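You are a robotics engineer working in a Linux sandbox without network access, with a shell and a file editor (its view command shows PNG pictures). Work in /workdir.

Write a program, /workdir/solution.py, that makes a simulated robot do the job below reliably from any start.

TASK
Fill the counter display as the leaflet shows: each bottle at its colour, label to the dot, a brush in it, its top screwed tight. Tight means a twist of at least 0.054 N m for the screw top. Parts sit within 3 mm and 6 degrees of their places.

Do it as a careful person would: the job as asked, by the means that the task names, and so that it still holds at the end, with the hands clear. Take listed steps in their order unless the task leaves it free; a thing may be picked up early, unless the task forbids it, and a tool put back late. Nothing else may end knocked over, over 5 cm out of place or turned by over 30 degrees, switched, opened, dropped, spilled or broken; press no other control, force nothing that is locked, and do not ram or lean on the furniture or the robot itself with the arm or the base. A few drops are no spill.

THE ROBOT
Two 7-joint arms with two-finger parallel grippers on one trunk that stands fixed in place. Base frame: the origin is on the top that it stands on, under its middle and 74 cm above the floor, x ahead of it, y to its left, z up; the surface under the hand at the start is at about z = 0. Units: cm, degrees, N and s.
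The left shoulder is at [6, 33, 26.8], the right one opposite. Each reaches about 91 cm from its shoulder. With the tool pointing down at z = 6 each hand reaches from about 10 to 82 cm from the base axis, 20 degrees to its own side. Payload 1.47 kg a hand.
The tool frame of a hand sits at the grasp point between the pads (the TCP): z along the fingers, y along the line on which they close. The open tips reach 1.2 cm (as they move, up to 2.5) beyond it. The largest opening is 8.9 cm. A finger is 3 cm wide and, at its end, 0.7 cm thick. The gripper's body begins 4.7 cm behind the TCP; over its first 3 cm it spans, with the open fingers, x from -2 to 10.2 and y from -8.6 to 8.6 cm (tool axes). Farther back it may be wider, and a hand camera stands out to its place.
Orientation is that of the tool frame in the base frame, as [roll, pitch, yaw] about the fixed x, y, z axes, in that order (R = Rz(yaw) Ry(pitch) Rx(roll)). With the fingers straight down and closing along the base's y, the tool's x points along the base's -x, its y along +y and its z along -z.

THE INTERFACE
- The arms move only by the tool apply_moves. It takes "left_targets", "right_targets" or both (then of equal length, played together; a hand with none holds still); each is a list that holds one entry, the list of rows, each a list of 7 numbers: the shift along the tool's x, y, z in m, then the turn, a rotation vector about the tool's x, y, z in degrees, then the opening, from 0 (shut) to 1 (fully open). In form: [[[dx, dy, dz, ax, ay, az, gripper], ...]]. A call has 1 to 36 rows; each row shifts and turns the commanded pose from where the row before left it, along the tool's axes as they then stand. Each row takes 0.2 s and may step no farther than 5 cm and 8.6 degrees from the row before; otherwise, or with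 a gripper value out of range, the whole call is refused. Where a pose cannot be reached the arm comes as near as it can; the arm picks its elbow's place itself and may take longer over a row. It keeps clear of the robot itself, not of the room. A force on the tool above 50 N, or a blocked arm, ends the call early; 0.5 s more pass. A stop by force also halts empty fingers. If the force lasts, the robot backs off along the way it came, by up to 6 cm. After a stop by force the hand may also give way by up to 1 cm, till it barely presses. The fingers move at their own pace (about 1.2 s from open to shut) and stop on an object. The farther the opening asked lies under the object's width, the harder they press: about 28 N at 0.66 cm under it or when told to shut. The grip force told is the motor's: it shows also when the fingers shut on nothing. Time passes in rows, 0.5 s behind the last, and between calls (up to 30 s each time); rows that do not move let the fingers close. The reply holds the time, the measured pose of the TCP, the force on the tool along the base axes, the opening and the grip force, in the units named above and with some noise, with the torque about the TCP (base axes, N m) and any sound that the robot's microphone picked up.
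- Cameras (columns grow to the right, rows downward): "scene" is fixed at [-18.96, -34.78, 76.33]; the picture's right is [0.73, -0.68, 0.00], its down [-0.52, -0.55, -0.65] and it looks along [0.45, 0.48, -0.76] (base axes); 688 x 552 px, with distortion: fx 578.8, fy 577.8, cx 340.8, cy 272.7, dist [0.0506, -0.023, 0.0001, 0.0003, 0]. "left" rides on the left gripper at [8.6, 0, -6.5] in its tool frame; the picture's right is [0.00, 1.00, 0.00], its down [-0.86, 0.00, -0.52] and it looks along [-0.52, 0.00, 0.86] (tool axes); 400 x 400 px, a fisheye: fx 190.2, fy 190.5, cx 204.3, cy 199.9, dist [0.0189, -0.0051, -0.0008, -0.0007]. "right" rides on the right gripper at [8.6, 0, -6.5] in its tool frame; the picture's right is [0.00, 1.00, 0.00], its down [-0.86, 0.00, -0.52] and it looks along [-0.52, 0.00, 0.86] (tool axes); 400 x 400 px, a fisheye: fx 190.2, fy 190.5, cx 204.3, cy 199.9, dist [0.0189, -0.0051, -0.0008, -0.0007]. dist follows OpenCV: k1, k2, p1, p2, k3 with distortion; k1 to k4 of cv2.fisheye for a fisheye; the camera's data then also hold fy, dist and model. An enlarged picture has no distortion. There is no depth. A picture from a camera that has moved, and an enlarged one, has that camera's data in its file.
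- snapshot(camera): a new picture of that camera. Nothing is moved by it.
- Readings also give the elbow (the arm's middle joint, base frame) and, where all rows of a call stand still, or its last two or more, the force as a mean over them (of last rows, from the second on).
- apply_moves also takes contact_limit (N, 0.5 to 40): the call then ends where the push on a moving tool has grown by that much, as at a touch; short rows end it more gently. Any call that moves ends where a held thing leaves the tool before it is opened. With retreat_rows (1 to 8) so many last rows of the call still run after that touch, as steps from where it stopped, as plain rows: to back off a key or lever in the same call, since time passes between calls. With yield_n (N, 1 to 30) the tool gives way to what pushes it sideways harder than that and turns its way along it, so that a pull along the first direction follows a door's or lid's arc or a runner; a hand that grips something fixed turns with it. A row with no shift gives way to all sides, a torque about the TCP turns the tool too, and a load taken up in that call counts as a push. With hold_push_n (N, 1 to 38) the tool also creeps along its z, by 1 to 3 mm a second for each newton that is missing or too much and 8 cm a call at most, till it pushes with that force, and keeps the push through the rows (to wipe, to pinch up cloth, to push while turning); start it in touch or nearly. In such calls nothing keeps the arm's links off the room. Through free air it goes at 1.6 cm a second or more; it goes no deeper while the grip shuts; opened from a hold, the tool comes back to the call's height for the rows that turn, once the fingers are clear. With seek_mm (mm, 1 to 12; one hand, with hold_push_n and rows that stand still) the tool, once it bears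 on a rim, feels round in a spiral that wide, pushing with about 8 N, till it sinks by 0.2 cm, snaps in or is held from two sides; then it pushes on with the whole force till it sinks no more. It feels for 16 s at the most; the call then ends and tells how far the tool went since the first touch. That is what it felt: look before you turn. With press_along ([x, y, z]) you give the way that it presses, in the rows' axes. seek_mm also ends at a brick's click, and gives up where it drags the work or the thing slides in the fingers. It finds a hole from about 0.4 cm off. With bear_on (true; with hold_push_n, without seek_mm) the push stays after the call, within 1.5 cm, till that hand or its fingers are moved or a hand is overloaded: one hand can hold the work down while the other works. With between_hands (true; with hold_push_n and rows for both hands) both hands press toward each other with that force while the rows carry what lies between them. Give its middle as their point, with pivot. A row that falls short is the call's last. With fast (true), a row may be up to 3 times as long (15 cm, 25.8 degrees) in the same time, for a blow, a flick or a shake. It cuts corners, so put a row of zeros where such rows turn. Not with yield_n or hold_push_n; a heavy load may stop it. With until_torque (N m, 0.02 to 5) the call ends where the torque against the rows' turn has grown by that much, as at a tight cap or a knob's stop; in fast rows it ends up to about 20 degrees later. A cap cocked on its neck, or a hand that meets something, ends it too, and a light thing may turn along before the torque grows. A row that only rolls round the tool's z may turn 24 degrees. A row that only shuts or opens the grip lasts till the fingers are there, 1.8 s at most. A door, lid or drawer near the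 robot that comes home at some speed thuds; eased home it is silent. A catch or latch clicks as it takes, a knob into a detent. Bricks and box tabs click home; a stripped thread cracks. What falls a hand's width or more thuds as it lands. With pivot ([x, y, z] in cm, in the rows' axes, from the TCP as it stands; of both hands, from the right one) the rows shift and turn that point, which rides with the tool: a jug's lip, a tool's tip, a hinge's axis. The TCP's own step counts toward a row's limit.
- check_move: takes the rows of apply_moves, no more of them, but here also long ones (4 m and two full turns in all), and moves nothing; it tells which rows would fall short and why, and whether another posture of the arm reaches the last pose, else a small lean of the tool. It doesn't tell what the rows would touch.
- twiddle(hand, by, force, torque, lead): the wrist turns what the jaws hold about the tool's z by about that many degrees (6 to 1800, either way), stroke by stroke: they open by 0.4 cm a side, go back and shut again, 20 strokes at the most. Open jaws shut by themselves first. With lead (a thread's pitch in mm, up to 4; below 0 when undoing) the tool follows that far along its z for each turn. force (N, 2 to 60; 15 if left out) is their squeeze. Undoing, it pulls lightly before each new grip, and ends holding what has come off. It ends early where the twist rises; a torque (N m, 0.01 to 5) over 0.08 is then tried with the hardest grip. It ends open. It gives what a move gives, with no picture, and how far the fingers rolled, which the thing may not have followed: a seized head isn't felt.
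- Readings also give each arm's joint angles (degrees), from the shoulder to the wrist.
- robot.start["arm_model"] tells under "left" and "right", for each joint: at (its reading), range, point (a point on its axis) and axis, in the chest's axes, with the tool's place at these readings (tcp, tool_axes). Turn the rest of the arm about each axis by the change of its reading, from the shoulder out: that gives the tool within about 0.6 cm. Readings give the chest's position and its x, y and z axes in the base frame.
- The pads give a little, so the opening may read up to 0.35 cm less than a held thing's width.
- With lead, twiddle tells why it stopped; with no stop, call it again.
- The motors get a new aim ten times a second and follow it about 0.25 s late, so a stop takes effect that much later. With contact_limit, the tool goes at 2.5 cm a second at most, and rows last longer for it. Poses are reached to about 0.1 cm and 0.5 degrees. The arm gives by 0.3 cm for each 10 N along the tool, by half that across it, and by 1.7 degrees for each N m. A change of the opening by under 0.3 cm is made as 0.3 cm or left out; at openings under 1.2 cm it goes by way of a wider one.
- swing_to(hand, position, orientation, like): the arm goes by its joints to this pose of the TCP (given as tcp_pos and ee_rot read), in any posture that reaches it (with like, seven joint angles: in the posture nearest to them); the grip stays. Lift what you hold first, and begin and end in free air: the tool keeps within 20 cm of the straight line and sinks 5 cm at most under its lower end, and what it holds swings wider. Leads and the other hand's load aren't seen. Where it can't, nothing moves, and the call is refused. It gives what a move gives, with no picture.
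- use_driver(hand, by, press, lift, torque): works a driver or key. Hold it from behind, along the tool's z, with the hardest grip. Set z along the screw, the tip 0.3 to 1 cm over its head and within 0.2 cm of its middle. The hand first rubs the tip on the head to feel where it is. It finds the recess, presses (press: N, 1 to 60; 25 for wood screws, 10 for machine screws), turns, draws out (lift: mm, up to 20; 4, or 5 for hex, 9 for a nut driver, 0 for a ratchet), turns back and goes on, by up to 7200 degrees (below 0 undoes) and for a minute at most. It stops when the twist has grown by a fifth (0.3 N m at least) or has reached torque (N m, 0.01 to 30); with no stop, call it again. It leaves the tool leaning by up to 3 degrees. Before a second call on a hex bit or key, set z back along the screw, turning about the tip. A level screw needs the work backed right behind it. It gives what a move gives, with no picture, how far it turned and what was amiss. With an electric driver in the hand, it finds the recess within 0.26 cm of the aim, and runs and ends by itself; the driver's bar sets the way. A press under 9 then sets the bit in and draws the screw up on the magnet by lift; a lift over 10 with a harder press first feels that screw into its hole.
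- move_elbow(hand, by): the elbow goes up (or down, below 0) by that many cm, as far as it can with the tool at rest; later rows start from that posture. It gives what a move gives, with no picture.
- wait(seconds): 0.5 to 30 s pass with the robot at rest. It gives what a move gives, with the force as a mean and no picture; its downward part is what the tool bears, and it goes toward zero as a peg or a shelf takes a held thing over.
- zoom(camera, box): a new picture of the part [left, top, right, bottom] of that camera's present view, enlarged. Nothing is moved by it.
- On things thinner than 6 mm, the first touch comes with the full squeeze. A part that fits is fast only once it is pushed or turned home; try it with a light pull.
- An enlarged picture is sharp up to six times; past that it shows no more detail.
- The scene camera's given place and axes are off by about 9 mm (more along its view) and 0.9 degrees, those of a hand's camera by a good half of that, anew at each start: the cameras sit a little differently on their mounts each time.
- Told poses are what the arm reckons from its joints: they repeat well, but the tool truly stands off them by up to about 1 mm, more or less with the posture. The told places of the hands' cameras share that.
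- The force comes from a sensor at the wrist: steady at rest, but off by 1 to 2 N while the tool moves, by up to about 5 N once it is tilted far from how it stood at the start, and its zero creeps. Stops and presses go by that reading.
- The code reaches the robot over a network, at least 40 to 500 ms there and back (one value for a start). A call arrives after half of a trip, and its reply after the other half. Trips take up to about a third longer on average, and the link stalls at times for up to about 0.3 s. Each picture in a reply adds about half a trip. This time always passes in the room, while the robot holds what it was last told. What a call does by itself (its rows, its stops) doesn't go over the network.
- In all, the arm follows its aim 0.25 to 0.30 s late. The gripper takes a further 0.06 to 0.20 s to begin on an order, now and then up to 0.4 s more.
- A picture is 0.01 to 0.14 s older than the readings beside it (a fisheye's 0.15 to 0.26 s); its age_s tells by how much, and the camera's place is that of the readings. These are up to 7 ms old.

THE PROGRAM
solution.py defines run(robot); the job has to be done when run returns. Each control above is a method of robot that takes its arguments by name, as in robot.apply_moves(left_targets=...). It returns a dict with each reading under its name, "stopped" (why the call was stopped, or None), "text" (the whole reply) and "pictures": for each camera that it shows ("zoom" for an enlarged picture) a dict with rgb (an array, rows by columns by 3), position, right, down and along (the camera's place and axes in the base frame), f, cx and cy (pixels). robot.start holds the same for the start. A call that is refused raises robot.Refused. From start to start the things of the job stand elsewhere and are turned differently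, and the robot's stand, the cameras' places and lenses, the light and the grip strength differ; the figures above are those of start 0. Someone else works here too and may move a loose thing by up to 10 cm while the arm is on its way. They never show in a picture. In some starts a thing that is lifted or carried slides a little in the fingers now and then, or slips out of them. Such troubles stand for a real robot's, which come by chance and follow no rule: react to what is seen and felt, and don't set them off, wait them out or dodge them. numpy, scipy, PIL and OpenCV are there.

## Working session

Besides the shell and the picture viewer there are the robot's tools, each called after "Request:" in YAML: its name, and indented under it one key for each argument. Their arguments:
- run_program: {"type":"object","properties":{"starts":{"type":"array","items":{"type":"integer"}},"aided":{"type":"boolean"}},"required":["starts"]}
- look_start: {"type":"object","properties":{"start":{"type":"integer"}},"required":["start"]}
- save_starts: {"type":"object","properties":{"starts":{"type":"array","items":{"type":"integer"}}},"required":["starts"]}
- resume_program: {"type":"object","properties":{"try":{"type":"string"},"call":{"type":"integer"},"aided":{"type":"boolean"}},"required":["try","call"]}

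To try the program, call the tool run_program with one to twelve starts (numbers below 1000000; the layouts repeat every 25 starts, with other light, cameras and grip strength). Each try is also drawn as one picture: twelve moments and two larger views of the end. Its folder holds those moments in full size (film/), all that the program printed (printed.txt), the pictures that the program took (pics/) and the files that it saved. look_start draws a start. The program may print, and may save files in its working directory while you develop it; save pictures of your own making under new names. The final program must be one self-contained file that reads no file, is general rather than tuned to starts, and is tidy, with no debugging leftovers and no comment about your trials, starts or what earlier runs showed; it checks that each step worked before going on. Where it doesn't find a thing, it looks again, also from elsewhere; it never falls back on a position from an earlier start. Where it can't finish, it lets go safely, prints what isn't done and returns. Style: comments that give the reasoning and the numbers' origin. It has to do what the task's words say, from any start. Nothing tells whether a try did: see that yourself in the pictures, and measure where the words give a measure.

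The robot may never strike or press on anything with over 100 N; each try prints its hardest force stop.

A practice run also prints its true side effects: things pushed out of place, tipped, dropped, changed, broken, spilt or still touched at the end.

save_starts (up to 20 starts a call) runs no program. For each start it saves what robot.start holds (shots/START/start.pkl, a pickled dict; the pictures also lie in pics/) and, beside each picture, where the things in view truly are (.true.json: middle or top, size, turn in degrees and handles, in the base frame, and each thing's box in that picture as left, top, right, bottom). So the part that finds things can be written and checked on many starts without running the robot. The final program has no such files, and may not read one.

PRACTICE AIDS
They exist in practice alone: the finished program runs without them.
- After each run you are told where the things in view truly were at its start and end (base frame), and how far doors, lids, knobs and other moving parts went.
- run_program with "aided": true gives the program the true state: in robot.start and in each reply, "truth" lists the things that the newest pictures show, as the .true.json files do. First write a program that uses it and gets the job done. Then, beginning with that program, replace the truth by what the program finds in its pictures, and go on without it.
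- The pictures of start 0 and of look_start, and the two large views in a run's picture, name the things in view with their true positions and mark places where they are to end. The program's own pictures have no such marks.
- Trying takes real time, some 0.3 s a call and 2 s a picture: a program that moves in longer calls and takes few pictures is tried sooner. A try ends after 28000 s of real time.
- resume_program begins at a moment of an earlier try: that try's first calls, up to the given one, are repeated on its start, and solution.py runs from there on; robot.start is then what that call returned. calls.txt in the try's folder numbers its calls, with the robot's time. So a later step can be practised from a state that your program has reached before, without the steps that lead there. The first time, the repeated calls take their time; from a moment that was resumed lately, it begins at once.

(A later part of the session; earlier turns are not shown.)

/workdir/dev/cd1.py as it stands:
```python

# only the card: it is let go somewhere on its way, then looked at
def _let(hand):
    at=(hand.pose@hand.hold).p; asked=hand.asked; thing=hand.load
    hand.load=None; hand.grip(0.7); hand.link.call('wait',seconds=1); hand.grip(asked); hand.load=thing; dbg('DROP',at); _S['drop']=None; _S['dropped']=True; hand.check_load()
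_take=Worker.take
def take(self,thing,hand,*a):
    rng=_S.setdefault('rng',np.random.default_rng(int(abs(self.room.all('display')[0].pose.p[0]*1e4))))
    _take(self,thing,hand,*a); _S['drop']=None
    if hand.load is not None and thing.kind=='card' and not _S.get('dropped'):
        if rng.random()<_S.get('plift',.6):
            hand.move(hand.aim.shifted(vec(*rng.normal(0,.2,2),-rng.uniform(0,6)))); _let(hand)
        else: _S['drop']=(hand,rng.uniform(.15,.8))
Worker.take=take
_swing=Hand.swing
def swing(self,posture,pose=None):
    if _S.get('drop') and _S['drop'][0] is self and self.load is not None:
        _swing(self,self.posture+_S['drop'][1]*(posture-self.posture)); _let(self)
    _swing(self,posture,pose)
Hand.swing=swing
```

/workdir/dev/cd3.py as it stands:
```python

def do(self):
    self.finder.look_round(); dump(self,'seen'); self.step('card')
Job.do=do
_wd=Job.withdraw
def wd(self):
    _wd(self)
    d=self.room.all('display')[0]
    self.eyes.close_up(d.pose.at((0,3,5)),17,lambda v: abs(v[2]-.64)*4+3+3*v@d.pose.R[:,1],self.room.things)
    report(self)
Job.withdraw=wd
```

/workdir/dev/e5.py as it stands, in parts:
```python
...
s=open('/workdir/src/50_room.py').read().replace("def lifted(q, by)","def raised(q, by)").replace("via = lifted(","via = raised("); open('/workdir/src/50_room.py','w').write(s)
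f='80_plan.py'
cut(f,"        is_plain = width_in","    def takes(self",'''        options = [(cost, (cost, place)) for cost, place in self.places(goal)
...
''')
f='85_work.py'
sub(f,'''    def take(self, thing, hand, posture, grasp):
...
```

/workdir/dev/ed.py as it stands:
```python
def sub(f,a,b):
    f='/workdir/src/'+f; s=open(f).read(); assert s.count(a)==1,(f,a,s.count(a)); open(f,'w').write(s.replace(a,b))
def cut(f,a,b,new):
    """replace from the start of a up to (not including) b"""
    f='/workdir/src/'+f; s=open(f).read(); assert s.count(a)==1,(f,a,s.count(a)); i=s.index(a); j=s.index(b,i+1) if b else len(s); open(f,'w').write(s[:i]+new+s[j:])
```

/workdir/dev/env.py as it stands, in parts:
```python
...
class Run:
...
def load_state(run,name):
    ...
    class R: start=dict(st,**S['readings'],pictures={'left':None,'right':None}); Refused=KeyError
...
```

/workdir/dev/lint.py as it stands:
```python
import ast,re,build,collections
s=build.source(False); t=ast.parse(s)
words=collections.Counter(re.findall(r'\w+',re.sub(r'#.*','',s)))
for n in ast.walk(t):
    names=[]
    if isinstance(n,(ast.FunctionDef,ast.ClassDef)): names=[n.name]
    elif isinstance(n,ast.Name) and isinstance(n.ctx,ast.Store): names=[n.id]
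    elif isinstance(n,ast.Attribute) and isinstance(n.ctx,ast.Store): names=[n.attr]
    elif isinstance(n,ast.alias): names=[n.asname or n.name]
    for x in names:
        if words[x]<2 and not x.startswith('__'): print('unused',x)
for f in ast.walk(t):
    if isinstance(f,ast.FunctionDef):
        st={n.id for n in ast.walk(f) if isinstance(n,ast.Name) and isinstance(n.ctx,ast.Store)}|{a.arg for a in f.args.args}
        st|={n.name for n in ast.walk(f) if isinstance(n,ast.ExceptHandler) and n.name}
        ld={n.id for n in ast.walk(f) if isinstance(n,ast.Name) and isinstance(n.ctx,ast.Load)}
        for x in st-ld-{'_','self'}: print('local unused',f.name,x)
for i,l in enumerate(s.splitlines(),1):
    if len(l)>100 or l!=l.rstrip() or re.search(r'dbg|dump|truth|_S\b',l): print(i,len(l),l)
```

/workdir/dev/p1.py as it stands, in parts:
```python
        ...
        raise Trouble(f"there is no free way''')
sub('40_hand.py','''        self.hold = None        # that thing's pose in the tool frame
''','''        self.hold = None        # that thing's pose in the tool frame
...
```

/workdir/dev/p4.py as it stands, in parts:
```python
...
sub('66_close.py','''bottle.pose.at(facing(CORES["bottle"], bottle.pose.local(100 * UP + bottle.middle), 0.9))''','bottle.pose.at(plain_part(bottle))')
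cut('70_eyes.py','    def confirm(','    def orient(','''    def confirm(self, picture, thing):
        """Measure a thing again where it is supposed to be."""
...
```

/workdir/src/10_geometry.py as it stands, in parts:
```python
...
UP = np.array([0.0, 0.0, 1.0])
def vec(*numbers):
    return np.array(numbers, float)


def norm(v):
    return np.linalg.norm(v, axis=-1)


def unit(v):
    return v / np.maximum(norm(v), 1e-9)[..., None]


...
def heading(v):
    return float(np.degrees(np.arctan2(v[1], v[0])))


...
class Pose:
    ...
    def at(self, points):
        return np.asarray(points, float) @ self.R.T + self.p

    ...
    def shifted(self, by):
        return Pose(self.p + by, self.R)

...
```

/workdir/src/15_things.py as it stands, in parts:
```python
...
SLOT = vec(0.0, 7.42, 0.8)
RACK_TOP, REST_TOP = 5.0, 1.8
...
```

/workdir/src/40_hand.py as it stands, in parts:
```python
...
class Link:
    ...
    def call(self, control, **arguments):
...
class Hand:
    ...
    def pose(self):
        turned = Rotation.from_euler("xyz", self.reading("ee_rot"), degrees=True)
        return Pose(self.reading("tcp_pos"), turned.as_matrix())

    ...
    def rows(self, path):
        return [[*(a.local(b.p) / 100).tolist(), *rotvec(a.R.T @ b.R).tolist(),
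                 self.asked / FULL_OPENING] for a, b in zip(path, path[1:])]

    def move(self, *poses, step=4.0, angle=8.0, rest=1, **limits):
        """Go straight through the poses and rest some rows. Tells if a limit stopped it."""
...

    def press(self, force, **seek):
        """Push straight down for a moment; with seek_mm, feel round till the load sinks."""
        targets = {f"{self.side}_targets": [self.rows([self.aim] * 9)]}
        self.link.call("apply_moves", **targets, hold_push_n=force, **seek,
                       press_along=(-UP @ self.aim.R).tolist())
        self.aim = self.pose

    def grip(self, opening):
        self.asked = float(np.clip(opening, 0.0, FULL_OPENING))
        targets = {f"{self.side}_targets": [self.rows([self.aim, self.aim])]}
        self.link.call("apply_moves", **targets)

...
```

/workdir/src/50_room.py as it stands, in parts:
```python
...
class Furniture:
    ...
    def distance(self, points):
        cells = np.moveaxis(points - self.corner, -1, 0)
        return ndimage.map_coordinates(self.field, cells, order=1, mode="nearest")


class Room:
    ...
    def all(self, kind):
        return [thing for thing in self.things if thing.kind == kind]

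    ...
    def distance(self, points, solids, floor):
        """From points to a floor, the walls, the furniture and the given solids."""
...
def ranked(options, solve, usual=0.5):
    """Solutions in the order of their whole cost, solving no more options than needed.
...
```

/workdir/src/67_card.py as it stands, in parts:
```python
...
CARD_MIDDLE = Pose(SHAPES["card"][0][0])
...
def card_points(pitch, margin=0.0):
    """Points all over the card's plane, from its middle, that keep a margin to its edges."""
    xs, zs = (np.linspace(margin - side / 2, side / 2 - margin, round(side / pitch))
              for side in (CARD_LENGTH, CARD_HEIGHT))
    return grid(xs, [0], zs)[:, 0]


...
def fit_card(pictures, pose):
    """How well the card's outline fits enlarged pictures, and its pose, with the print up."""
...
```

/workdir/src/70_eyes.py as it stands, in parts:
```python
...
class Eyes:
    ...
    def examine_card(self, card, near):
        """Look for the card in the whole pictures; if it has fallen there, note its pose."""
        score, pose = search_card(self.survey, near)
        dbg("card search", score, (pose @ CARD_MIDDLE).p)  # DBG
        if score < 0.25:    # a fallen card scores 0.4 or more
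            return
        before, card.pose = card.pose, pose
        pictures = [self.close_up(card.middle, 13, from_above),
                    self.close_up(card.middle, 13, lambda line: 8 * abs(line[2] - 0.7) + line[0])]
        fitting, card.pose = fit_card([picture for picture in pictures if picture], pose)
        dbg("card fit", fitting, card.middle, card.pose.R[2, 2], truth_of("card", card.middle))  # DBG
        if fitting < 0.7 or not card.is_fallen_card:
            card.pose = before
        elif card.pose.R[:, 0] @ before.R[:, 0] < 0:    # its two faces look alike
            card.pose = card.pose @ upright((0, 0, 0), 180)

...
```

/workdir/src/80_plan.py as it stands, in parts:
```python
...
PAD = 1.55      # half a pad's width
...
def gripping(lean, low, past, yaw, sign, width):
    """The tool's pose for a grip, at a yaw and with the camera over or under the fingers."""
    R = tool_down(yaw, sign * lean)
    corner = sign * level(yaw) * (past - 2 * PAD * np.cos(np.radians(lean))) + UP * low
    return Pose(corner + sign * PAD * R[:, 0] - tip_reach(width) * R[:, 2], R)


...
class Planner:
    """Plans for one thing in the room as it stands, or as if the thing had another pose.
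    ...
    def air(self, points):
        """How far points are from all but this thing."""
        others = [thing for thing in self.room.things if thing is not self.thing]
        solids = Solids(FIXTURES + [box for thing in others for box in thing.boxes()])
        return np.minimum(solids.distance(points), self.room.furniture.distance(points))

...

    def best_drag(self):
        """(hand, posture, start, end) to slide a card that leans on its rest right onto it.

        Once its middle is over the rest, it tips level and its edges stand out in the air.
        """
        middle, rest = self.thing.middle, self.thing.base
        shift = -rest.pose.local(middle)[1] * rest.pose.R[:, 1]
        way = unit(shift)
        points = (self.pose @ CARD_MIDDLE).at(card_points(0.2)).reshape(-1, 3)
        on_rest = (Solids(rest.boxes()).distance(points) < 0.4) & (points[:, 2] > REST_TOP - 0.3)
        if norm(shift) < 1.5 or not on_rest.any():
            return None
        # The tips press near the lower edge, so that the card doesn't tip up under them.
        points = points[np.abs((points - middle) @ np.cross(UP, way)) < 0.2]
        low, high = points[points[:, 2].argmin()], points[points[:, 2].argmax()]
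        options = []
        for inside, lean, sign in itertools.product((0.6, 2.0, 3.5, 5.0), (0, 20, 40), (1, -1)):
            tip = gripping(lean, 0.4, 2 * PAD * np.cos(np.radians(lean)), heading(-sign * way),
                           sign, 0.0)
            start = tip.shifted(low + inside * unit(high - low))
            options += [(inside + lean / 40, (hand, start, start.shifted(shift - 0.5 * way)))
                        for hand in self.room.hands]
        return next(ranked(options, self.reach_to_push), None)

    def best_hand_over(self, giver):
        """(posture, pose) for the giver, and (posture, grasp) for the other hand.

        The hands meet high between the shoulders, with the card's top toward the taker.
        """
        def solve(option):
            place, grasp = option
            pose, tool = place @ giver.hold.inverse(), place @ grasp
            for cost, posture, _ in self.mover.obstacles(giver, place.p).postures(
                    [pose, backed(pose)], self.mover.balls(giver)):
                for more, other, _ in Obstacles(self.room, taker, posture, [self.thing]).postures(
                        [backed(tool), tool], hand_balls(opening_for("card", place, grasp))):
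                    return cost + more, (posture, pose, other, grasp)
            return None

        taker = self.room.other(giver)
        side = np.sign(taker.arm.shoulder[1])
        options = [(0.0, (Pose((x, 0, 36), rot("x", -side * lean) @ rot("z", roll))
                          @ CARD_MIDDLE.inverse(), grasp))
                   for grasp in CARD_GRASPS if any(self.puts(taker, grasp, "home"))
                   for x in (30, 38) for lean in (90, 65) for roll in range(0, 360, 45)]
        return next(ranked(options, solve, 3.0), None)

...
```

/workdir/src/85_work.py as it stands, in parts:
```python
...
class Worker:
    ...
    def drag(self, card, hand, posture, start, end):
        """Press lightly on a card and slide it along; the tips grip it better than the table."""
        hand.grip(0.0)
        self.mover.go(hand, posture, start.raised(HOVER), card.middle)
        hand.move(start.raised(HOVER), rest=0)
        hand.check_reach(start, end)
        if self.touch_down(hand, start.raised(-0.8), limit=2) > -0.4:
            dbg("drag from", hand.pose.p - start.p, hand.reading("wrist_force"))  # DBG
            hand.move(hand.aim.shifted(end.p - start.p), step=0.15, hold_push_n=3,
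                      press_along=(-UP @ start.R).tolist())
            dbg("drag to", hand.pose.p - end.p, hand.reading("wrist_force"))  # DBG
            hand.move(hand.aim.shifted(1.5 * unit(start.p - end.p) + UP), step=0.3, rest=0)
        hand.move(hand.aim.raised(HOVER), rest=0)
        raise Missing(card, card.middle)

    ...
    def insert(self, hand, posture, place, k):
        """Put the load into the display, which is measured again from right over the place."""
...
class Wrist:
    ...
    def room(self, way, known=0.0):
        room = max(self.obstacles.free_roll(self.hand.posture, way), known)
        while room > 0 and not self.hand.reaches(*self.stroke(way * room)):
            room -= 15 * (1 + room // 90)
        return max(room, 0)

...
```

```bash
cd /workdir/dev; ls ../runs/051_start0/*.pkl | xargs -n1 basename | tr '\n' ' '; cat > /tmp/c.py <<'EOF'
import sys; sys.path.insert(0,'/workdir/dev')
from env import *
for n in sorted(glob.glob('/workdir/runs/051_start0/state_trouble*'))[1:4]:
    job=load_state('/workdir/runs/051_start0',n.split('state_')[1][:-4]); room=job.room; card=room.all('card')[0]
    P=Planner(room,job.mover,card,SLOT); d=P.best_drag(); print(card.middle,card.base.pose.p,d and (d[0].side,d[1].round(),d[2].p,d[3].p,d[2].R[2,2]))
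    for z in (4,7,10,14,18,24): print(z,room.furniture.distance(np.array([[x,-7,z] for x in range(36,54,2)],float)).round(1))
EOF
python3 /tmp/c.py; sed -n 60,89p ../src/50_room.py
```

```text
log.pkl state_seen_218.pkl state_trouble_241.pkl state_trouble_268.pkl state_trouble_297.pkl state_trouble_327.pkl state_trouble_356.pkl state_trouble_384.pkl state_trouble_415.pkl state_trouble_443.pkl state_trouble_473.pkl state_trouble_503.pkl [43.12 -6.88  3.75] [38.16 -7.22  0.  ] ('left', array([  49.,   17.,   -0.,  113.,    0.,   49., -129.]), array([40.02, -6.83,  5.01]), array([35.55, -6.98,  5.01]), np.float64(-1.0))
4 [11.1  9.5  8.1  6.3  4.3  2.4  0.8 -0.3 -0.8]
7 [11.7  9.8  7.9  6.2  4.4  2.7  1.3  0.2 -0.8]
10 [11.2  9.2  7.2  5.2  3.3  1.3 -0.3 -0.8 -0.8]
14 [11.3  9.3  7.4  5.4  3.5  1.7  0.7  0.7  0.7]
18 [12.4 10.6  8.9  7.3  6.   5.1  4.7  4.6  3.7]
24 [15.7 14.2 12.7 11.1  9.5  8.1  6.8  5.3  3.8]
[43.11 -6.88  3.71] [38.16 -7.22  0.  ] ('left', array([  49.,   17.,   -0.,  113.,    0.,   49., -129.]), array([40.01, -6.82,  4.98]), array([35.55, -6.98,  4.98]), np.float64(-1.0))
4 [13.2 11.3  9.3  7.3  5.3  3.4  1.5  0.2 -0.8]
7 [12.4 10.5  8.6  6.6  4.8  3.1  1.5  0.2 -0.8]
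10 [12.2 10.2  8.2  6.2  4.2  2.2  0.2 -0.8 -0.8]
14 [12.3 10.3  8.3  6.4  4.4  2.6  1.   0.7  0.7]
18 [13.3 11.5  9.8  8.1  6.6  5.5  4.8  4.6  3.7]
24 [16.1 14.4 12.7 11.1  9.5  8.1  6.8  5.3  3.8]
[43.12 -6.87  3.68] [38.16 -7.22  0.  ] ('left', array([  49.,   17.,    0.,  113.,   -0.,   49., -129.]), array([40.02, -6.82,  4.94]), array([35.55, -6.97,  4.94]), np.float64(-1.0))
4 [13.2 11.3  9.3  7.3  5.3  3.4  1.5  0.2 -0.8]
7 [12.4 10.5  8.6  6.6  4.8  3.1  1.5  0.2 -0.8]
10 [12.2 10.2  8.2  6.2  4.2  2.2  0.2 -0.8 -0.8]
14 [12.3 10.3  8.3  6.4  4.4  2.6  1.   0.7  0.7]
18 [13.3 11.5  9.8  8.1  6.6  5.5  4.8  4.6  3.7]
24 [16.1 14.4 12.7 11.1  9.5  8.1  6.8  5.3  3.8]
            self.unseen[self.unseen] = (free_to < norm(cells - camera.p)) & ~over_riser
        # Small clouds in the air are only where the hands stood in the way of each view.
        parts, _ = ndimage.label(ndimage.binary_opening(self.unseen, np.ones((2, 2, 1))))
        filled = (parts > 0) & (np.bincount(parts.ravel())[parts] > 1000)
        self.field = ndimage.distance_transform_edt(~filled) - 0.8

    def distance(self, points):
        cells = np.moveaxis(points - self.corner, -1, 0)
        return ndimage.map_coordinates(self.field, cells, order=1, mode="nearest")


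class Room:
    """What is known to be in the hands' way."""

    def __init__(self, hands):
        self.hands, self.things = hands, []
        # Nothing is assumed about the room beyond the part of the top that was seen.
        self.sides = [-52.0, 52.0]
        self.furniture = Furniture()

    def all(self, kind):
        return [thing for thing in self.things if thing.kind == kind]

    def shift(self, thing, pose):
        """Note a thing's new pose; what sits in it goes along."""
        for rider in self.things:
            if rider.base is thing:
                rider.pose = pose @ thing.pose.inverse() @ rider.pose
        thing.pose = pose
```

Request:
run_program:
  starts: [0,7,9,13,14,17,20,21]
  aided: true

```text
start 0: the program ran to its end; ended at 574 s after 435 calls; force stops 0; side effects: none; picture: runs/052_start0/film.png
truly, at the start (base frame, cm): counter display middle [27.2, 20.8, 1.1], turned -135.0 degrees; square bottle middle [25.1, 67.2, 2.5], turned -108.0 degrees; bottle brush insert middle [19.5, -2.2, 3.4], turned -57.0 degrees; square bottle middle [0.6, -14.2, 2.5], turned -24.0 degrees; bottle brush insert middle [21.4, -5.2, 3.4], turned -57.0 degrees; square bottle middle [38.0, 52.0, 2.5], turned -110.0 degrees; bottle brush insert middle [23.3, -8.1, 3.4], turned -57.0 degrees; square bottle middle [11.8, 56.5, 2.5], turned -119.0 degrees; bottle brush insert middle [22.9, -0.1, 3.4], turned -57.0 degrees; square bottle middle [43.8, 57.1, 2.5], turned 94.0 degrees; bottle brush insert middle [24.8, -3.0, 3.4], turned -57.0 degrees; square bottle middle [17.6, -14.8, 2.5], turned -111.0 degrees; bottle brush insert middle [26.6, -6.0, 3.4], turned -57.0 degrees; header card middle [37.8, -7.2, 6.1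], turned -87.0 degrees; screw top middle [13.1, 43.3, 1.7], turned -76.0 degrees; screw top middle [21.1, 50.8, 1.0], turned 136.0 degrees
truly, at the end (base frame, cm): counter display middle [27.2, 20.8, 1.1], turned -135.0 degrees; square bottle middle [25.1, 67.2, 2.5], turned -108.0 degrees; bottle brush insert middle [19.5, -2.2, 3.4], turned -57.0 degrees; square bottle middle [0.6, -14.2, 2.5], turned -24.0 degrees; bottle brush insert middle [21.4, -5.2, 3.4], turned -57.0 degrees; square bottle middle [38.0, 52.0, 2.5], turned -110.0 degrees; bottle brush insert middle [23.3, -8.1, 3.4], turned -57.0 degrees; square bottle middle [11.8, 56.5, 2.5], turned -119.0 degrees; bottle brush insert middle [22.9, -0.1, 3.4], turned -57.0 degrees; square bottle middle [43.8, 57.1, 2.5], turned 94.0 degrees; bottle brush insert middle [24.8, -3.0, 3.4], turned -57.0 degrees; square bottle middle [17.6, -14.8, 2.5], turned -111.0 degrees; bottle brush insert middle [26.6, -6.0, 3.4], turned -57.0 degrees; header card middle [30.7, 12.7, 1.6], turned -118.0 degrees; screw top middle [13.1, 43.3, 1.7], turned -76.0 degrees; screw top middle [21.1, 50.8, 1.0], turned 136.0 degrees
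Not done: 6 x bottle, 6 x brush, 6 x top, 1 x card, as a card can't be found or brought to its place.

start 7: the program ran to its end; ended at 440 s after 311 calls; force stops 0; side effects: none; picture: runs/052_start7/film.png
truly, at the start (base frame, cm): counter display middle [19.1, 8.2, 1.1], turned -88.0 degrees; bottle brush insert middle [19.7, -15.1, 3.4], turned -95.0 degrees; square bottle middle [5.2, -24.0, 2.5], turned 110.0 degrees; bottle brush insert middle [19.4, -18.6, 3.4], turned -95.0 degrees; square bottle middle [44.4, 36.7, 2.5], turned 7.0 degrees; bottle brush insert middle [19.1, -22.1, 3.4], turned -95.0 degrees; square bottle middle [19.6, 47.6, 2.5], turned -100.0 degrees; bottle brush insert middle [23.7, -15.4, 3.4], turned -95.0 degrees; square bottle middle [26.6, 55.6, 2.5], turned -54.0 degrees; bottle brush insert middle [23.4, -18.9, 3.4], turned -95.0 degrees; square bottle middle [26.9, -33.1, 2.5], turned -34.0 degrees; bottle brush insert middle [23.1, -22.4, 3.4], turned -95.0 degrees; header card middle [32.2, -12.1, 6.1], turned -87.0 degrees; screw top middle [28.3, 24.6, 1.7], turned -72.0 degrees; screw top middle [17.1, 31.0, 1.0], turned 82.0 degrees; screw top middle [37.4, 22.6, 1.7], turned -90.0 degrees
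truly, at the end (base frame, cm): counter display middle [19.1, 8.2, 1.1], turned -88.0 degrees; square bottle middle [15.1, 57.8, 2.5], turned -122.0 degrees; bottle brush insert middle [19.7, -15.1, 3.4], turned -95.0 degrees; square bottle middle [5.2, -24.0, 2.5], turned 110.0 degrees; bottle brush insert middle [19.4, -18.6, 3.4], turned -95.0 degrees; square bottle middle [44.4, 36.7, 2.5], turned 7.0 degrees; bottle brush insert middle [19.1, -22.1, 3.4], turned -95.0 degrees; square bottle middle [19.6, 47.6, 2.5], turned -100.0 degrees; bottle brush insert middle [23.7, -15.4, 3.4], turned -95.0 degrees; square bottle middle [26.6, 55.6, 2.5], turned -54.0 degrees; bottle brush insert middle [23.4, -18.9, 3.4], turned -95.0 degrees; square bottle middle [26.9, -33.1, 2.5], turned -34.0 degrees; bottle brush insert middle [23.1, -22.4, 3.4], turned -95.0 degrees; header card middle [23.3, 8.3, 6.3], turned -88.0 degrees; screw top middle [28.3, 24.6, 1.7], turned -72.0 degrees; screw top middle [17.1, 31.0, 1.0], turned 82.0 degrees
The display is filled.

start 9: the program ran to its end; ended at 761 s after 436 calls; force stops 0; side effects: none; picture: runs/052_start9/film.png
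truly, at the start (base frame, cm): counter display middle [26.6, 13.7, 1.1], turned -175.0 degrees; square bottle middle [9.0, 47.4, 2.5], turned -142.0 degrees; bottle brush insert middle [17.9, -3.4, 3.4], turned -98.0 degrees; square bottle middle [8.8, -16.9, 2.5], turned 126.0 degrees; bottle brush insert middle [17.4, -6.9, 3.4], turned -98.0 degrees; square bottle middle [26.7, 54.5, 2.5], turned 155.0 degrees; bottle brush insert middle [16.9, -10.4, 3.4], turned -98.0 degrees; square bottle middle [16.1, 43.0, 2.5], turned -147.0 degrees; bottle brush insert middle [21.9, -4.0, 3.4], turned -98.0 degrees; square bottle middle [37.5, 58.7, 2.5], turned -118.0 degrees; bottle brush insert middle [21.4, -7.5, 3.4], turned -98.0 degrees; square bottle middle [28.9, -23.4, 2.5], turned -4.0 degrees; bottle brush insert middle [20.9, -10.9, 3.4], turned -98.0 degrees; header card middle [37.7, -7.7, 6.1], turned -109.0 degrees; screw top middle [2.5, 21.8, 1.0], turned -158.0 degrees; screw top middle [34.9, 40.0, 1.0], turned -151.0 degrees
truly, at the end (base frame, cm): counter display middle [26.6, 13.7, 1.1], turned -175.0 degrees; square bottle middle [9.0, 47.4, 2.5], turned -142.0 degrees; bottle brush insert middle [17.9, -3.4, 3.4], turned -98.0 degrees; square bottle middle [8.8, -16.9, 2.5], turned 126.0 degrees; bottle brush insert middle [17.4, -6.9, 3.4], turned -98.0 degrees; square bottle middle [26.7, 54.5, 2.5], turned 155.0 degrees; bottle brush insert middle [16.9, -10.4, 3.4], turned -98.0 degrees; square bottle middle [16.1, 43.0, 2.5], turned -147.0 degrees; bottle brush insert middle [21.9, -4.0, 3.4], turned -98.0 degrees; square bottle middle [37.5, 58.7, 2.5], turned -118.0 degrees; bottle brush insert middle [21.4, -7.5, 3.4], turned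 -98.0 degrees; square bottle middle [28.9, -23.4, 2.5], turned -4.0 degrees; bottle brush insert middle [20.9, -10.9, 3.4], turned -98.0 degrees; header card middle [38.5, -1.9, 1.7], turned -146.0 degrees; screw top middle [2.5, 21.8, 1.0], turned -158.0 degrees; screw top middle [34.9, 40.0, 1.0], turned -151.0 degrees
Not done: 6 x bottle, 6 x brush, 6 x top, 1 x card, as a card can't be found or brought to its place.

start 13: the program ran to its end; ended at 406 s after 282 calls; force stops 0; side effects: none; picture: runs/052_start13/film.png
truly, at the start (base frame, cm): counter display middle [23.2, -0.6, 1.1], turned -85.0 degrees; square bottle middle [12.9, 40.9, 2.5], turned 80.0 degrees; bottle brush insert middle [22.5, -21.0, 3.4], turned -99.0 degrees; square bottle middle [9.7, -12.7, 2.5], turned 169.0 degrees; bottle brush insert middle [22.0, -24.5, 3.4], turned -99.0 degrees; square bottle middle [14.5, 27.6, 2.5], turned -159.0 degrees; bottle brush insert middle [21.4, -27.9, 3.4], turned -99.0 degrees; square bottle middle [21.1, 33.4, 2.5], turned -99.0 degrees; bottle brush insert middle [26.5, -21.6, 3.4], turned -99.0 degrees; square bottle middle [15.7, 34.8, 2.5], turned 4.0 degrees; bottle brush insert middle [25.9, -25.1, 3.4], turned -99.0 degrees; square bottle middle [25.1, -36.4, 2.5], turned -23.0 degrees; bottle brush insert middle [25.4, -28.6, 3.4], turned -99.0 degrees; header card middle [35.6, -29.7, 6.1], turned -88.0 degrees; screw top middle [12.5, 10.0, 1.0], turned 140.0 degrees; screw top middle [12.5, 21.7, 1.7], turned -62.0 degrees
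truly, at the end (base frame, cm): counter display middle [23.2, -0.6, 1.1], turned -85.0 degrees; square bottle middle [12.9, 40.9, 2.5], turned 80.0 degrees; bottle brush insert middle [22.5, -21.0, 3.4], turned -99.0 degrees; square bottle middle [9.7, -12.7, 2.5], turned 169.0 degrees; bottle brush insert middle [22.0, -24.5, 3.4], turned -99.0 degrees; square bottle middle [14.5, 27.6, 2.5], turned -159.0 degrees; bottle brush insert middle [21.4, -27.9, 3.4], turned -99.0 degrees; square bottle middle [21.1, 33.4, 2.5], turned -99.0 degrees; bottle brush insert middle [26.4, -21.7, 3.4], turned -99.0 degrees; square bottle middle [15.7, 34.8, 2.5], turned 4.0 degrees; bottle brush insert middle [25.9, -25.1, 3.4], turned -99.0 degrees; square bottle middle [25.1, -36.4, 2.5], turned -23.0 degrees; bottle brush insert middle [25.4, -28.6, 3.4], turned -99.0 degrees; header card middle [27.3, -0.2, 6.3], turned -85.0 degrees; screw top middle [12.5, 10.0, 1.0], turned 140.0 degrees; screw top middle [12.5, 21.7, 1.7], turned -62.0 degrees
The display is filled.

start 14: the program ran to its end; ended at 405 s after 277 calls; force stops 0; side effects: none; picture: runs/052_start14/film.png
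truly, at the start (base frame, cm): counter display middle [22.1, 13.4, 1.1], turned 9.0 degrees; square bottle middle [5.6, 62.4, 2.5], turned 84.0 degrees; bottle brush insert middle [22.6, 1.3, 3.4], turned -98.0 degrees; square bottle middle [12.3, -8.2, 2.5], turned -147.0 degrees; bottle brush insert middle [22.1, -2.1, 3.4], turned -98.0 degrees; square bottle middle [25.2, 55.0, 2.5], turned -147.0 degrees; bottle brush insert middle [21.6, -5.6, 3.4], turned -98.0 degrees; square bottle middle [9.4, 50.6, 2.5], turned 23.0 degrees; bottle brush insert middle [26.5, 0.8, 3.4], turned -98.0 degrees; square bottle middle [33.6, 60.5, 2.5], turned 178.0 degrees; bottle brush insert middle [26.0, -2.7, 3.4], turned -98.0 degrees; square bottle middle [25.1, -15.5, 2.5], turned -5.0 degrees; bottle brush insert middle [25.5, -6.2, 3.4], turned -98.0 degrees; header card middle [34.9, -9.4, 6.1], turned -104.0 degrees; screw top middle [31.9, 28.6, 1.0], turned 99.0 degrees; screw top middle [21.3, 41.3, 1.0], turned 96.0 degrees
truly, at the end (base frame, cm): counter display middle [22.1, 13.4, 1.1], turned 9.0 degrees; square bottle middle [5.6, 62.4, 2.5], turned 84.0 degrees; bottle brush insert middle [22.6, 1.3, 3.4], turned -98.0 degrees; square bottle middle [12.3, -8.2, 2.5], turned -147.0 degrees; bottle brush insert middle [22.1, -2.1, 3.4], turned -98.0 degrees; square bottle middle [25.2, 55.0, 2.5], turned -147.0 degrees; bottle brush insert middle [21.6, -5.6, 3.4], turned -98.0 degrees; square bottle middle [9.4, 50.6, 2.5], turned 23.0 degrees; bottle brush insert middle [26.5, 0.8, 3.4], turned -98.0 degrees; square bottle middle [33.6, 60.5, 2.5], turned 178.0 degrees; bottle brush insert middle [26.0, -2.7, 3.4], turned -98.0 degrees; square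 bottle middle [25.1, -15.5, 2.5], turned -5.0 degrees; bottle brush insert middle [25.5, -6.2, 3.4], turned -99.0 degrees; header card middle [21.4, 17.5, 6.3], turned 9.0 degrees; screw top middle [31.9, 28.6, 1.0], turned 99.0 degrees; screw top middle [21.3, 41.3, 1.0], turned 96.0 degrees
The display is filled.

start 17: the program ran to its end; ended at 403 s after 268 calls; force stops 0; side effects: none; picture: runs/052_start17/film.png
truly, at the start (base frame, cm): counter display middle [25.8, 10.9, 1.1], turned -1.0 degrees; square bottle middle [25.1, 42.1, 2.5], turned 56.0 degrees; bottle brush insert middle [16.3, -15.1, 3.4], turned -70.0 degrees; square bottle middle [4.7, -18.5, 2.5], turned -2.0 degrees; bottle brush insert middle [17.5, -18.4, 3.4], turned -70.0 degrees; square bottle middle [31.3, 27.9, 2.5], turned -105.0 degrees; bottle brush insert middle [18.7, -21.7, 3.4], turned -70.0 degrees; square bottle middle [18.6, 36.1, 2.5], turned -21.0 degrees; bottle brush insert middle [20.0, -13.7, 3.4], turned -70.0 degrees; square bottle middle [45.4, 37.9, 2.5], turned 16.0 degrees; bottle brush insert middle [21.2, -17.0, 3.4], turned -70.0 degrees; square bottle middle [42.3, -26.9, 2.5], turned 19.0 degrees; bottle brush insert middle [22.4, -20.3, 3.4], turned -70.0 degrees; header card middle [37.5, -11.1, 6.1], turned -101.0 degrees; screw top middle [4.9, 21.5, 1.0], turned 95.0 degrees; screw top middle [15.7, 20.5, 1.0], turned 77.0 degrees
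truly, at the end (base frame, cm): counter display middle [25.8, 10.9, 1.1], turned -1.0 degrees; square bottle middle [25.1, 42.1, 2.5], turned 56.0 degrees; bottle brush insert middle [16.3, -15.1, 3.4], turned -70.0 degrees; square bottle middle [4.7, -18.5, 2.5], turned -2.0 degrees; bottle brush insert middle [17.5, -18.4, 3.4], turned -70.0 degrees; square bottle middle [31.3, 27.9, 2.5], turned -105.0 degrees; bottle brush insert middle [18.7, -21.7, 3.4], turned -70.0 degrees; square bottle middle [18.6, 36.1, 2.5], turned -21.0 degrees; bottle brush insert middle [20.0, -13.7, 3.4], turned -70.0 degrees; square bottle middle [45.4, 37.9, 2.5], turned 16.0 degrees; bottle brush insert middle [21.2, -17.0, 3.4], turned -70.0 degrees; square bottle middle [42.3, -26.9, 2.5], turned 19.0 degrees; bottle brush insert middle [22.4, -20.3, 3.4], turned -70.0 degrees; header card middle [25.9, 15.1, 6.3], turned -1.0 degrees; screw top middle [4.9, 21.5, 1.0], turned 95.0 degrees; screw top middle [15.7, 20.5, 1.0], turned 77.0 degrees
The display is filled.

start 20: the program ran to its end; ended at 622 s after 477 calls; force stops 0; side effects: none; picture: runs/052_start20/film.png
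truly, at the start (base frame, cm): counter display middle [26.4, 4.0, 1.1], turned -179.0 degrees; square bottle middle [12.7, 49.6, 2.5], turned -68.0 degrees; bottle brush insert middle [18.9, -6.0, 3.4], turned -85.0 degrees; square bottle middle [0.5, -19.1, 2.5], turned -59.0 degrees; bottle brush insert middle [19.2, -9.5, 3.4], turned -85.0 degrees; square bottle middle [16.9, 32.3, 2.5], turned -97.0 degrees; bottle brush insert middle [19.5, -13.0, 3.4], turned -85.0 degrees; square bottle middle [12.3, 41.7, 2.5], turned -100.0 degrees; bottle brush insert middle [22.9, -5.7, 3.4], turned -85.0 degrees; square bottle middle [28.2, 49.0, 2.5], turned 95.0 degrees; bottle brush insert middle [23.2, -9.1, 3.4], turned -85.0 degrees; square bottle middle [10.6, -24.9, 2.5], turned -103.0 degrees; bottle brush insert middle [23.5, -12.6, 3.4], turned -85.0 degrees; header card middle [39.0, -12.2, 6.1], turned -85.0 degrees; screw top middle [8.9, 15.0, 1.0], turned -37.0 degrees; screw top middle [-0.4, 24.6, 1.0], turned 89.0 degrees
truly, at the end (base frame, cm): counter display middle [26.4, 4.0, 1.1], turned -179.0 degrees; bottle brush insert middle [18.9, -6.0, 3.4], turned -85.0 degrees; square bottle middle [0.5, -19.1, 2.5], turned -59.0 degrees; bottle brush insert middle [19.2, -9.5, 3.4], turned -85.0 degrees; square bottle middle [16.9, 32.3, 2.5], turned -97.0 degrees; bottle brush insert middle [19.5, -13.0, 3.4], turned -85.0 degrees; square bottle middle [12.3, 41.7, 2.5], turned -100.0 degrees; bottle brush insert middle [22.9, -5.7, 3.4], turned -85.0 degrees; square bottle middle [28.2, 49.0, 2.5], turned 95.0 degrees; bottle brush insert middle [23.2, -9.1, 3.4], turned -85.0 degrees; square bottle middle [10.6, -24.9, 2.5], turned -103.0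 degrees; bottle brush insert middle [23.5, -12.6, 3.4], turned -85.0 degrees; header card middle [38.6, -17.2, 1.6], turned -81.0 degrees; screw top middle [8.9, 15.0, 1.0], turned -37.0 degrees; screw top middle [-0.4, 24.6, 1.0], turned 89.0 degrees; screw top middle [19.6, 21.6, 1.0], turned 80.0 degrees
Not done: 6 x bottle, 6 x brush, 6 x top, 1 x card, as a card can't be found or brought to its place.

start 21: the program ran to its end; ended at 536 s after 351 calls; force stops 0; side effects: none; picture: runs/052_start21/film.png
truly, at the start (base frame, cm): counter display middle [23.5, 20.0, 1.1], turned -90.0 degrees; square bottle middle [13.8, 57.0, 2.5], turned -101.0 degrees; bottle brush insert middle [10.0, 0.8, 3.4], turned -99.0 degrees; square bottle middle [17.5, -16.8, 2.5], turned -148.0 degrees; bottle brush insert middle [9.4, -2.7, 3.4], turned -99.0 degrees; square bottle middle [19.2, 56.3, 2.5], turned -82.0 degrees; bottle brush insert middle [8.9, -6.2, 3.4], turned -99.0 degrees; square bottle middle [18.0, 50.1, 2.5], turned 24.0 degrees; bottle brush insert middle [13.9, 0.2, 3.4], turned -99.0 degrees; square bottle middle [34.0, 61.6, 2.5], turned -10.0 degrees; bottle brush insert middle [13.4, -3.3, 3.4], turned -99.0 degrees; square bottle middle [32.1, -13.1, 2.5], turned -68.0 degrees; bottle brush insert middle [12.9, -6.8, 3.4], turned -99.0 degrees; header card middle [41.4, 4.6, 6.1], turned -105.0 degrees; screw top middle [8.0, 23.3, 1.0], turned -79.0 degrees; screw top middle [3.3, 41.2, 1.0], turned -87.0 degrees
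truly, at the end (base frame, cm): counter display middle [23.5, 20.0, 1.1], turned -90.0 degrees; square bottle middle [13.8, 57.0, 2.5], turned -101.0 degrees; bottle brush insert middle [10.0, 0.8, 3.4], turned -99.0 degrees; square bottle middle [17.5, -16.8, 2.5], turned -148.0 degrees; bottle brush insert middle [9.4, -2.7, 3.4], turned -99.0 degrees; square bottle middle [19.2, 56.3, 2.5], turned -82.0 degrees; bottle brush insert middle [8.9, -6.2, 3.4], turned -99.0 degrees; square bottle middle [18.0, 50.1, 2.5], turned 24.0 degrees; bottle brush insert middle [13.9, 0.2, 3.4], turned -99.0 degrees; square bottle middle [34.0, 61.6, 2.5], turned -10.0 degrees; bottle brush insert middle [13.4, -3.3, 3.4], turned -99.0 degrees; square bottle middle [32.1, -13.1, 2.5], turned -68.0 degrees; bottle brush insert middle [12.9, -6.8, 3.4], turned -99.0 degrees; header card middle [27.8, 20.0, 6.3], turned -90.0 degrees; screw top middle [8.0, 23.3, 1.0], turned -79.0 degrees; screw top middle [3.3, 41.2, 1.0], turned -87.0 degrees
The display is filled.
```

```bash
cd /workdir; for s in 0 7 9 13 14 17 20 21; do echo "== $s"; grep -E "DROP|SCOOP|DRAG|drag|scooped|  truth|HAND OVER|card fit|TROUBLE|GLITCH|REPORT header|Error|PUT" runs/052_start$s/trace.txt | grep -v "isn't where" | cut -c1-150 | head -13; done
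```

```text
== 0
219 PUT home 2.3 [30.16 17.81  0.8 ] [ 32. -37.   0. 152.   0.  65.  77.]
225 DROP [34.88  9.08 12.97]
248 card fit 1.0 [30.8  12.72  1.61] 0.19 (array([-0.1 , -0.02, -0.01]), -118.0, 79)
275 card fit 1.0 [30.77 12.7   1.66] 0.19 (array([-0.07, -0.  , -0.06]), -118.0, 79)
304 card fit 1.0 [30.75 12.74  1.75] 0.19 (array([-0.05, -0.04, -0.15]), -118.0, 79)
332 card fit 1.0 [30.77 12.72  1.68] 0.19 (array([-0.07, -0.02, -0.08]), -118.0, 79)
360 card fit 1.0 [30.77 12.7   1.71] 0.19 (array([-0.07, -0.  , -0.11]), -118.0, 79)
389 card fit 1.0 [30.75 12.72  1.7 ] 0.19 (array([-0.05, -0.02, -0.1 ]), -118.0, 79)
418 card fit 1.0 [30.76 12.72  1.66] 0.19 (array([-0.06, -0.02, -0.06]), -118.0, 79)
446 card fit 1.0 [30.76 12.75  1.72] 0.19 (array([-0.06, -0.05, -0.12]), -118.0, 79)
475 card fit 1.0 [30.77 12.75  1.71] 0.19 (array([-0.07, -0.05, -0.11]), -118.0, 79)
504 card fit 1.0 [30.76 12.73  1.67] 0.19 (array([-0.06, -0.03, -0.07]), -118.0, 79)
532 card fit 1.0 [30.76 12.73  1.68] 0.19 (array([-0.06, -0.03, -0.08]), -118.0, 79)
== 7
252 DROP [ 31.99 -12.33   7.89]
279 card fit 0.98 [ 35.7  -11.86   1.76] -0.16 (array([0.  , 0.06, 0.04]), -84.0, 99)
279 DRAG left [  61.   19.   -4.  115.  -26.   38. -101.] [ 39.8  -11.79   4.42] [ 37.15 -11.88   4.42] -0.94
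291 drag from [-0.05 -0.06 -0.39] [-0.7 -0.3  0.6]
296 drag to [ 0.09 -0.06 -0.54] [ 2.7 -0.3  4.4]
326 card fit 1.0 [ 33.99 -11.9    1.93] -0.0 (array([ 0.01,  0.1 , -0.03]), -86.0, 90)
326 SCOOP left [  90.   13.  -11.  131.  -51.   44. -147.] 2.51 [-2.2   0.   -1.15] pitch 54.19 steeper 54.0
340 scooped 1.29 [-0.05  0.12 -0.41] [-3.2  2.3  8.3] [ 0.2  -0.42  0.09]
345   truth (array([ 0.24,  0.09, -0.29]), -86.0, 144)
345 HAND OVER [-37. -59.  32. 169. 107. 119. 155.] [27.8   6.65 36.  ] [  1. -41. -11. 164.  80.  92. -33.]
372 PUT home 2.3 [23.29  8.35  0.8 ] [ 67.  -3.  -0. 123.  -0.  60. 156.]
440 REPORT header card (0.0 0.1 z6.3 y0 t0)
== 9
264 PUT home 2.3 [26.91  9.45  0.8 ] [  48.  -30.   -0.  147.    0.   63. -127.]
272 DROP [31.17  3.54 12.39]
304 card fit 1.0 [34.54 -0.75  1.41] 0.11 (array([-0.04,  0.05,  0.09]), -149.0, 84)
304 DRAG left [  57.   -6.   -0.  147.   -0.   39. -141.] [26.64  1.74  3.27] [31.23  0.25  3.27] -1.0
319 drag from [-0.02 -0.   -0.43] [-0.3  0.9  1.1]
327 drag to [ 0.1  -0.02 -0.27] [-1.6  1.7  3. ]
365 card fit 1.0 [38.52 -1.91  1.74] 0.17 (array([-0.02,  0.01, -0.04]), -146.0, 80)
404 card fit 1.0 [38.55 -1.9   1.65] 0.17 (array([-0.05,  0.  ,  0.05]), -146.0, 80)
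442 card fit 1.0 [38.53 -1.92  1.73] 0.17 (array([-0.03,  0.02, -0.03]), -146.0, 80)
481 card fit 1.0 [38.53 -1.92  1.71] 0.17 (array([-0.03,  0.02, -0.01]), -146.0, 80)
520 card fit 1.0 [38.53 -1.93  1.66] 0.17 (array([-0.03,  0.03,  0.04]), -146.0, 80)
557 card fit 1.0 [38.56 -1.93  1.63] 0.17 (array([-0.06,  0.03,  0.07]), -146.0, 80)
594 card fit 1.0 [38.54 -1.92  1.72] 0.17 (array([-0.04,  0.02, -0.02]), -146.0, 80)
== 13
294 PUT home 2.3 [27.39 -0.28  0.8 ] [ 57. -14.   0. 134.   0.  60. -38.]
300 DROP [ 36.38 -22.51  10.95]
324 card fit 0.99 [ 31.25 -22.73   4.15] 0.42 (array([0.05, 0.03, 0.05]), -87.0, 66)
324 SCOOP right [ 36. -47.  10. 172.  -0.  45. -49.] 4.23 [-6.6   0.   11.25] pitch 78.62 steeper 54.0
339 scooped 2.52 [ 0.29  0.25 -0.47] [-2.8  1.7  8.9] [-0.32 -0.76  0.03]
344   truth (array([-0.03, -0.4 ,  0.48]), -88.0, 12)
344 PUT home 2.3 [27.39 -0.28  0.8 ] [ 62.  -4.  -0. 123.   0.  61. -33.]
406 REPORT header card (-0.0 -0.0 z6.3 y0 t0)
== 14
286 DROP [34.14 -9.83 10.15]
315 card fit 0.99 [29.17 -8.55  4.25] 0.44 (array([0.13, 0.05, 0.05]), -104.0, 64)
315 SCOOP left [ 65.   2.  12. 134. -33.  38.  -2.] 3.14 [ 4.4   0.   11.25] pitch 68.09 steeper 42.0
329 scooped 1.81 [ 0.12 -0.28 -0.45] [-1.4  1.6  7.5] [ 0.05 -0.75  0.15]
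334   truth (array([0.01, 0.12, 0.09]), -104.0, 22)
334 PUT home 2.3 [21.42 17.58  0.8 ] [ 37. -47.  -0. 156.  -0.  71.  46.]
404 REPORT header card (-0.1 0.0 z6.3 y0 t0)
== 17
243 PUT home 2.3 [25.93 15.11  0.8 ] [ 67.  10.  -0. 107.   0.  63.  68.]
252 DROP [32.11  7.02 11.4 ]
278 card fit 0.99 [35.45 11.87  2.35] -0.0 (array([-0.05,  0.03, -0.05]), -33.0, 90)
278 SCOOP left [ 63.  28.   5. 110. -41.  78.  57.] 1.93 [ 6.6   0.   -1.15] pitch 42.14 steeper 42.0
306 scooped 1.15 [ 0.   -0.1  -0.11] [ 0.1 -0.4  4.2] [ 0.45 -0.05  0.19]
311   truth (array([-0.12,  0.08,  0.01]), -33.0, 132)
311 HAND OVER [-26. -27.  26. 152.  97.  99. -37.] [36.6   6.65 36.  ] [  1. -41. -11. 164.  80.  92. -33.]
337 PUT home 2.3 [25.93 15.11  0.8 ] [ 67.  10.   0. 106.  -0.  63.  68.]
402 REPORT header card (0.0 0.1 z6.3 y0 t0)
== 20
242 DROP [ 39.32 -12.07   7.46]
270 card fit 1.0 [ 33.73 -12.59   1.36] -0.21 (array([-0.03, -0.11, -0.16]), -85.0, 102)
270 DRAG left [  65.   17.   -0.  118.    0.   45. -109.] [ 27.42 -13.14   3.16] [ 32.65 -12.59   3.16] -1.0
283 drag from [-0.01  0.04 -0.53] [0.  0.3 0.7]
292 drag to [ 0.12  0.03 -0.1 ] [-2.2  0.   3.4]
318 card fit 1.0 [ 37.87 -12.3    1.84] -0.33 (array([-0.07, -0.1 ,  0.06]), -84.0, 109)
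318 DRAG left [  61.   20.   -0.  114.    0.   47. -113.] [ 31.72 -12.85   3.07] [ 32.82 -12.74   3.07] -1.0
328 drag from [ 0.01 -0.01  0.26] [ 0.1 -0.2  0.7]
330 drag to [-0.07 -0.06  0.38] [-2.6  0.   3.5]
360 card fit 1.0 [ 35.86 -17.35   1.34] -0.2 (array([-0.06, -0.15, -0.04]), -82.0, 102)
360 DRAG left [  65.   25.   -0.  105.    0.   50. -109.] [ 29.54 -17.98   3.18] [ 33.16 -17.6    3.18] -1.0
372 drag from [ 0.02 -0.03 -0.57] [-0.2  0.5  0.8]
378 drag to [ 0.14  0.04 -0.27] [-2.2 -0.3  3.1]
== 21
316 card fit 0.26 [59.43  5.63  3.61] 0.84 (array([-18.03,  -1.03,   2.49]), -105.0, 1)
340 DROP [41.7   4.5   6.64]
368 card fit 1.0 [35.94  6.23  1.25] -0.2 (array([-0.04, -0.03, -0.05]), -106.0, 102)
368 DRAG left [  46.   -9.    0.  150.    0.   39. -148.] [31.09  7.36  3.38] [36.47  6.02  3.38] -1.0
381 drag from [ 0.    0.05 -0.36] [0.1 0.2 1. ]
389 TROUBLE the left hand fell short by 0.6 cm
389 DRAG left [ 46.  -9.   0. 150.   0.  39.  32.] [31.09  7.36  3.38] [36.47  6.02  3.38] -1.0
406 drag from [-0.06 -0.05 -0.93] [0.1 0.  0.3]
416 drag to [ 0.06 -0.05 -0.93] [-2.2  0.   3.6]
445 card fit 1.0 [42.88  4.24  1.92] -0.0 (array([ 0.02, -0.04, -0.02]), -105.0, 90)
445 SCOOP left [  61.  -11.  -12.  165. -123.   31.   59.] 1.93 [-2.2   0.   12.15] pitch 41.98 steeper 42.0
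464 scooped 1.04 [ 0.02 -0.19 -0.16] [-1.   0.6  4.2] [-0.07 -0.39  0.03]
469   truth (array([ 0.08,  0.04, -0.06]), -106.0, 48)
```

```bash
cd /workdir/dev; cat > /tmp/e.py <<'EOF'
import sys; sys.path.insert(0,'/workdir/dev')
from ed import *
cut('80_plan.py','    def best_drag(self):','    def best_hand_over','''    def best_drag(self):
        """(hand, posture, start, end) to slide a card that leans on its rest right onto it.

        Once its middle is over the rest, it tips level and its edges stand out in the air.
        """
        normal = self.pose.R[:, 1]
        if abs(normal[2]) > 0.997:      # it lies level
            return None
        uphill = unit(normal * (1, 1, 0) * -normal[2])
        points = (self.pose @ CARD_MIDDLE).at(card_points(0.2)).reshape(-1, 3)
        points = points[np.abs((points - self.thing.middle) @ np.cross(UP, uphill)) < 0.2]
        low = points[points[:, 2].argmin()]
        slope = unit(points[points[:, 2].argmax()] - low)
        # From the table it goes uphill, till its lower edge is 3 cm before the rest. With
        # that edge on the rest already, its middle has to take the edge's place.
        way = np.clip(REST_TOP / slope[2] - 3.0, 1.5, 6.0) if low[2] < 1.0 else -4.5
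        options = []
        # The tips press near the lower edge, so that the card doesn't tip up under them.
        for inside, lean, sign in itertools.product((0.6, 2.0, 3.5, 5.0), (0, 20, 40), (1, -1)):
            tip = gripping(lean, 0.4, 2 * PAD * np.cos(np.radians(lean)), heading(-sign * uphill),
                           sign, 0.0)
            start = tip.shifted(low + inside * slope)
            options += [(inside + lean / 40, (hand, start, start.shifted(way * uphill)))
                        for hand in self.room.hands]
        return next(ranked(options, self.reach_to_push), None)

''')
cut('40_hand.py','    def press(self','    def grip(','''    def press(self, force, along=(0, 0, 0), **seek):
        """Push straight down, on the spot or along a way; with seek_mm, feel round for a hole."""
        shifts = np.linspace((0, 0, 0), along, 9 + int(4 * norm(vec(*along))))
        targets = {f"{self.side}_targets": [self.rows([self.aim.shifted(s) for s in shifts])]}
        self.link.call("apply_moves", **targets, hold_push_n=force, **seek,
                       press_along=(-UP @ self.aim.R).tolist())
        self.aim = self.pose

''')
sub('85_work.py','''            hand.move(hand.aim.shifted(end.p - start.p), step=0.15, hold_push_n=3,
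                      press_along=(-UP @ start.R).tolist())
''','''            hand.press(3, end.p - start.p)
''')
sub('70_eyes.py','''        fitting, card.pose = fit_card([picture for picture in pictures if picture], pose)
''','''        pictures = [picture for picture in pictures if picture]
        fitting, card.pose = fit_card(pictures, pose) if pictures else (0.0, before)
''')
sub('70_eyes.py','if fitting < 0.7 or not','if fitting < 0.8 or not')
EOF
python3 /tmp/e.py; grep -n "def shifted" -A4 ../src/10_geometry.py; grep -n "def vec" -A3 ../src/*.py; python3 build.py dev few.py cd1.py cd3.py; python3 lint.py;  grep -h "card fit" ../runs/05[12]_*/trace.txt | awk '{print $4}' | sort | uniq -c
```

```text
81:    def shifted(self, by):
82-        return Pose(self.p + by, self.R)
83-
84-    def raised(self, by):
85-        return self.shifted(UP * by)
../src/10_geometry.py:8:def vec(*numbers):
../src/10_geometry.py-9-    return np.array(numbers, float)
../src/10_geometry.py-10-
../src/10_geometry.py-11-
3215 lines
unused run
      1 0.26
      1 0.7
      5 0.71
      2 0.72
      3 0.73
     13 0.98
     15 0.99
     46 1.0
```

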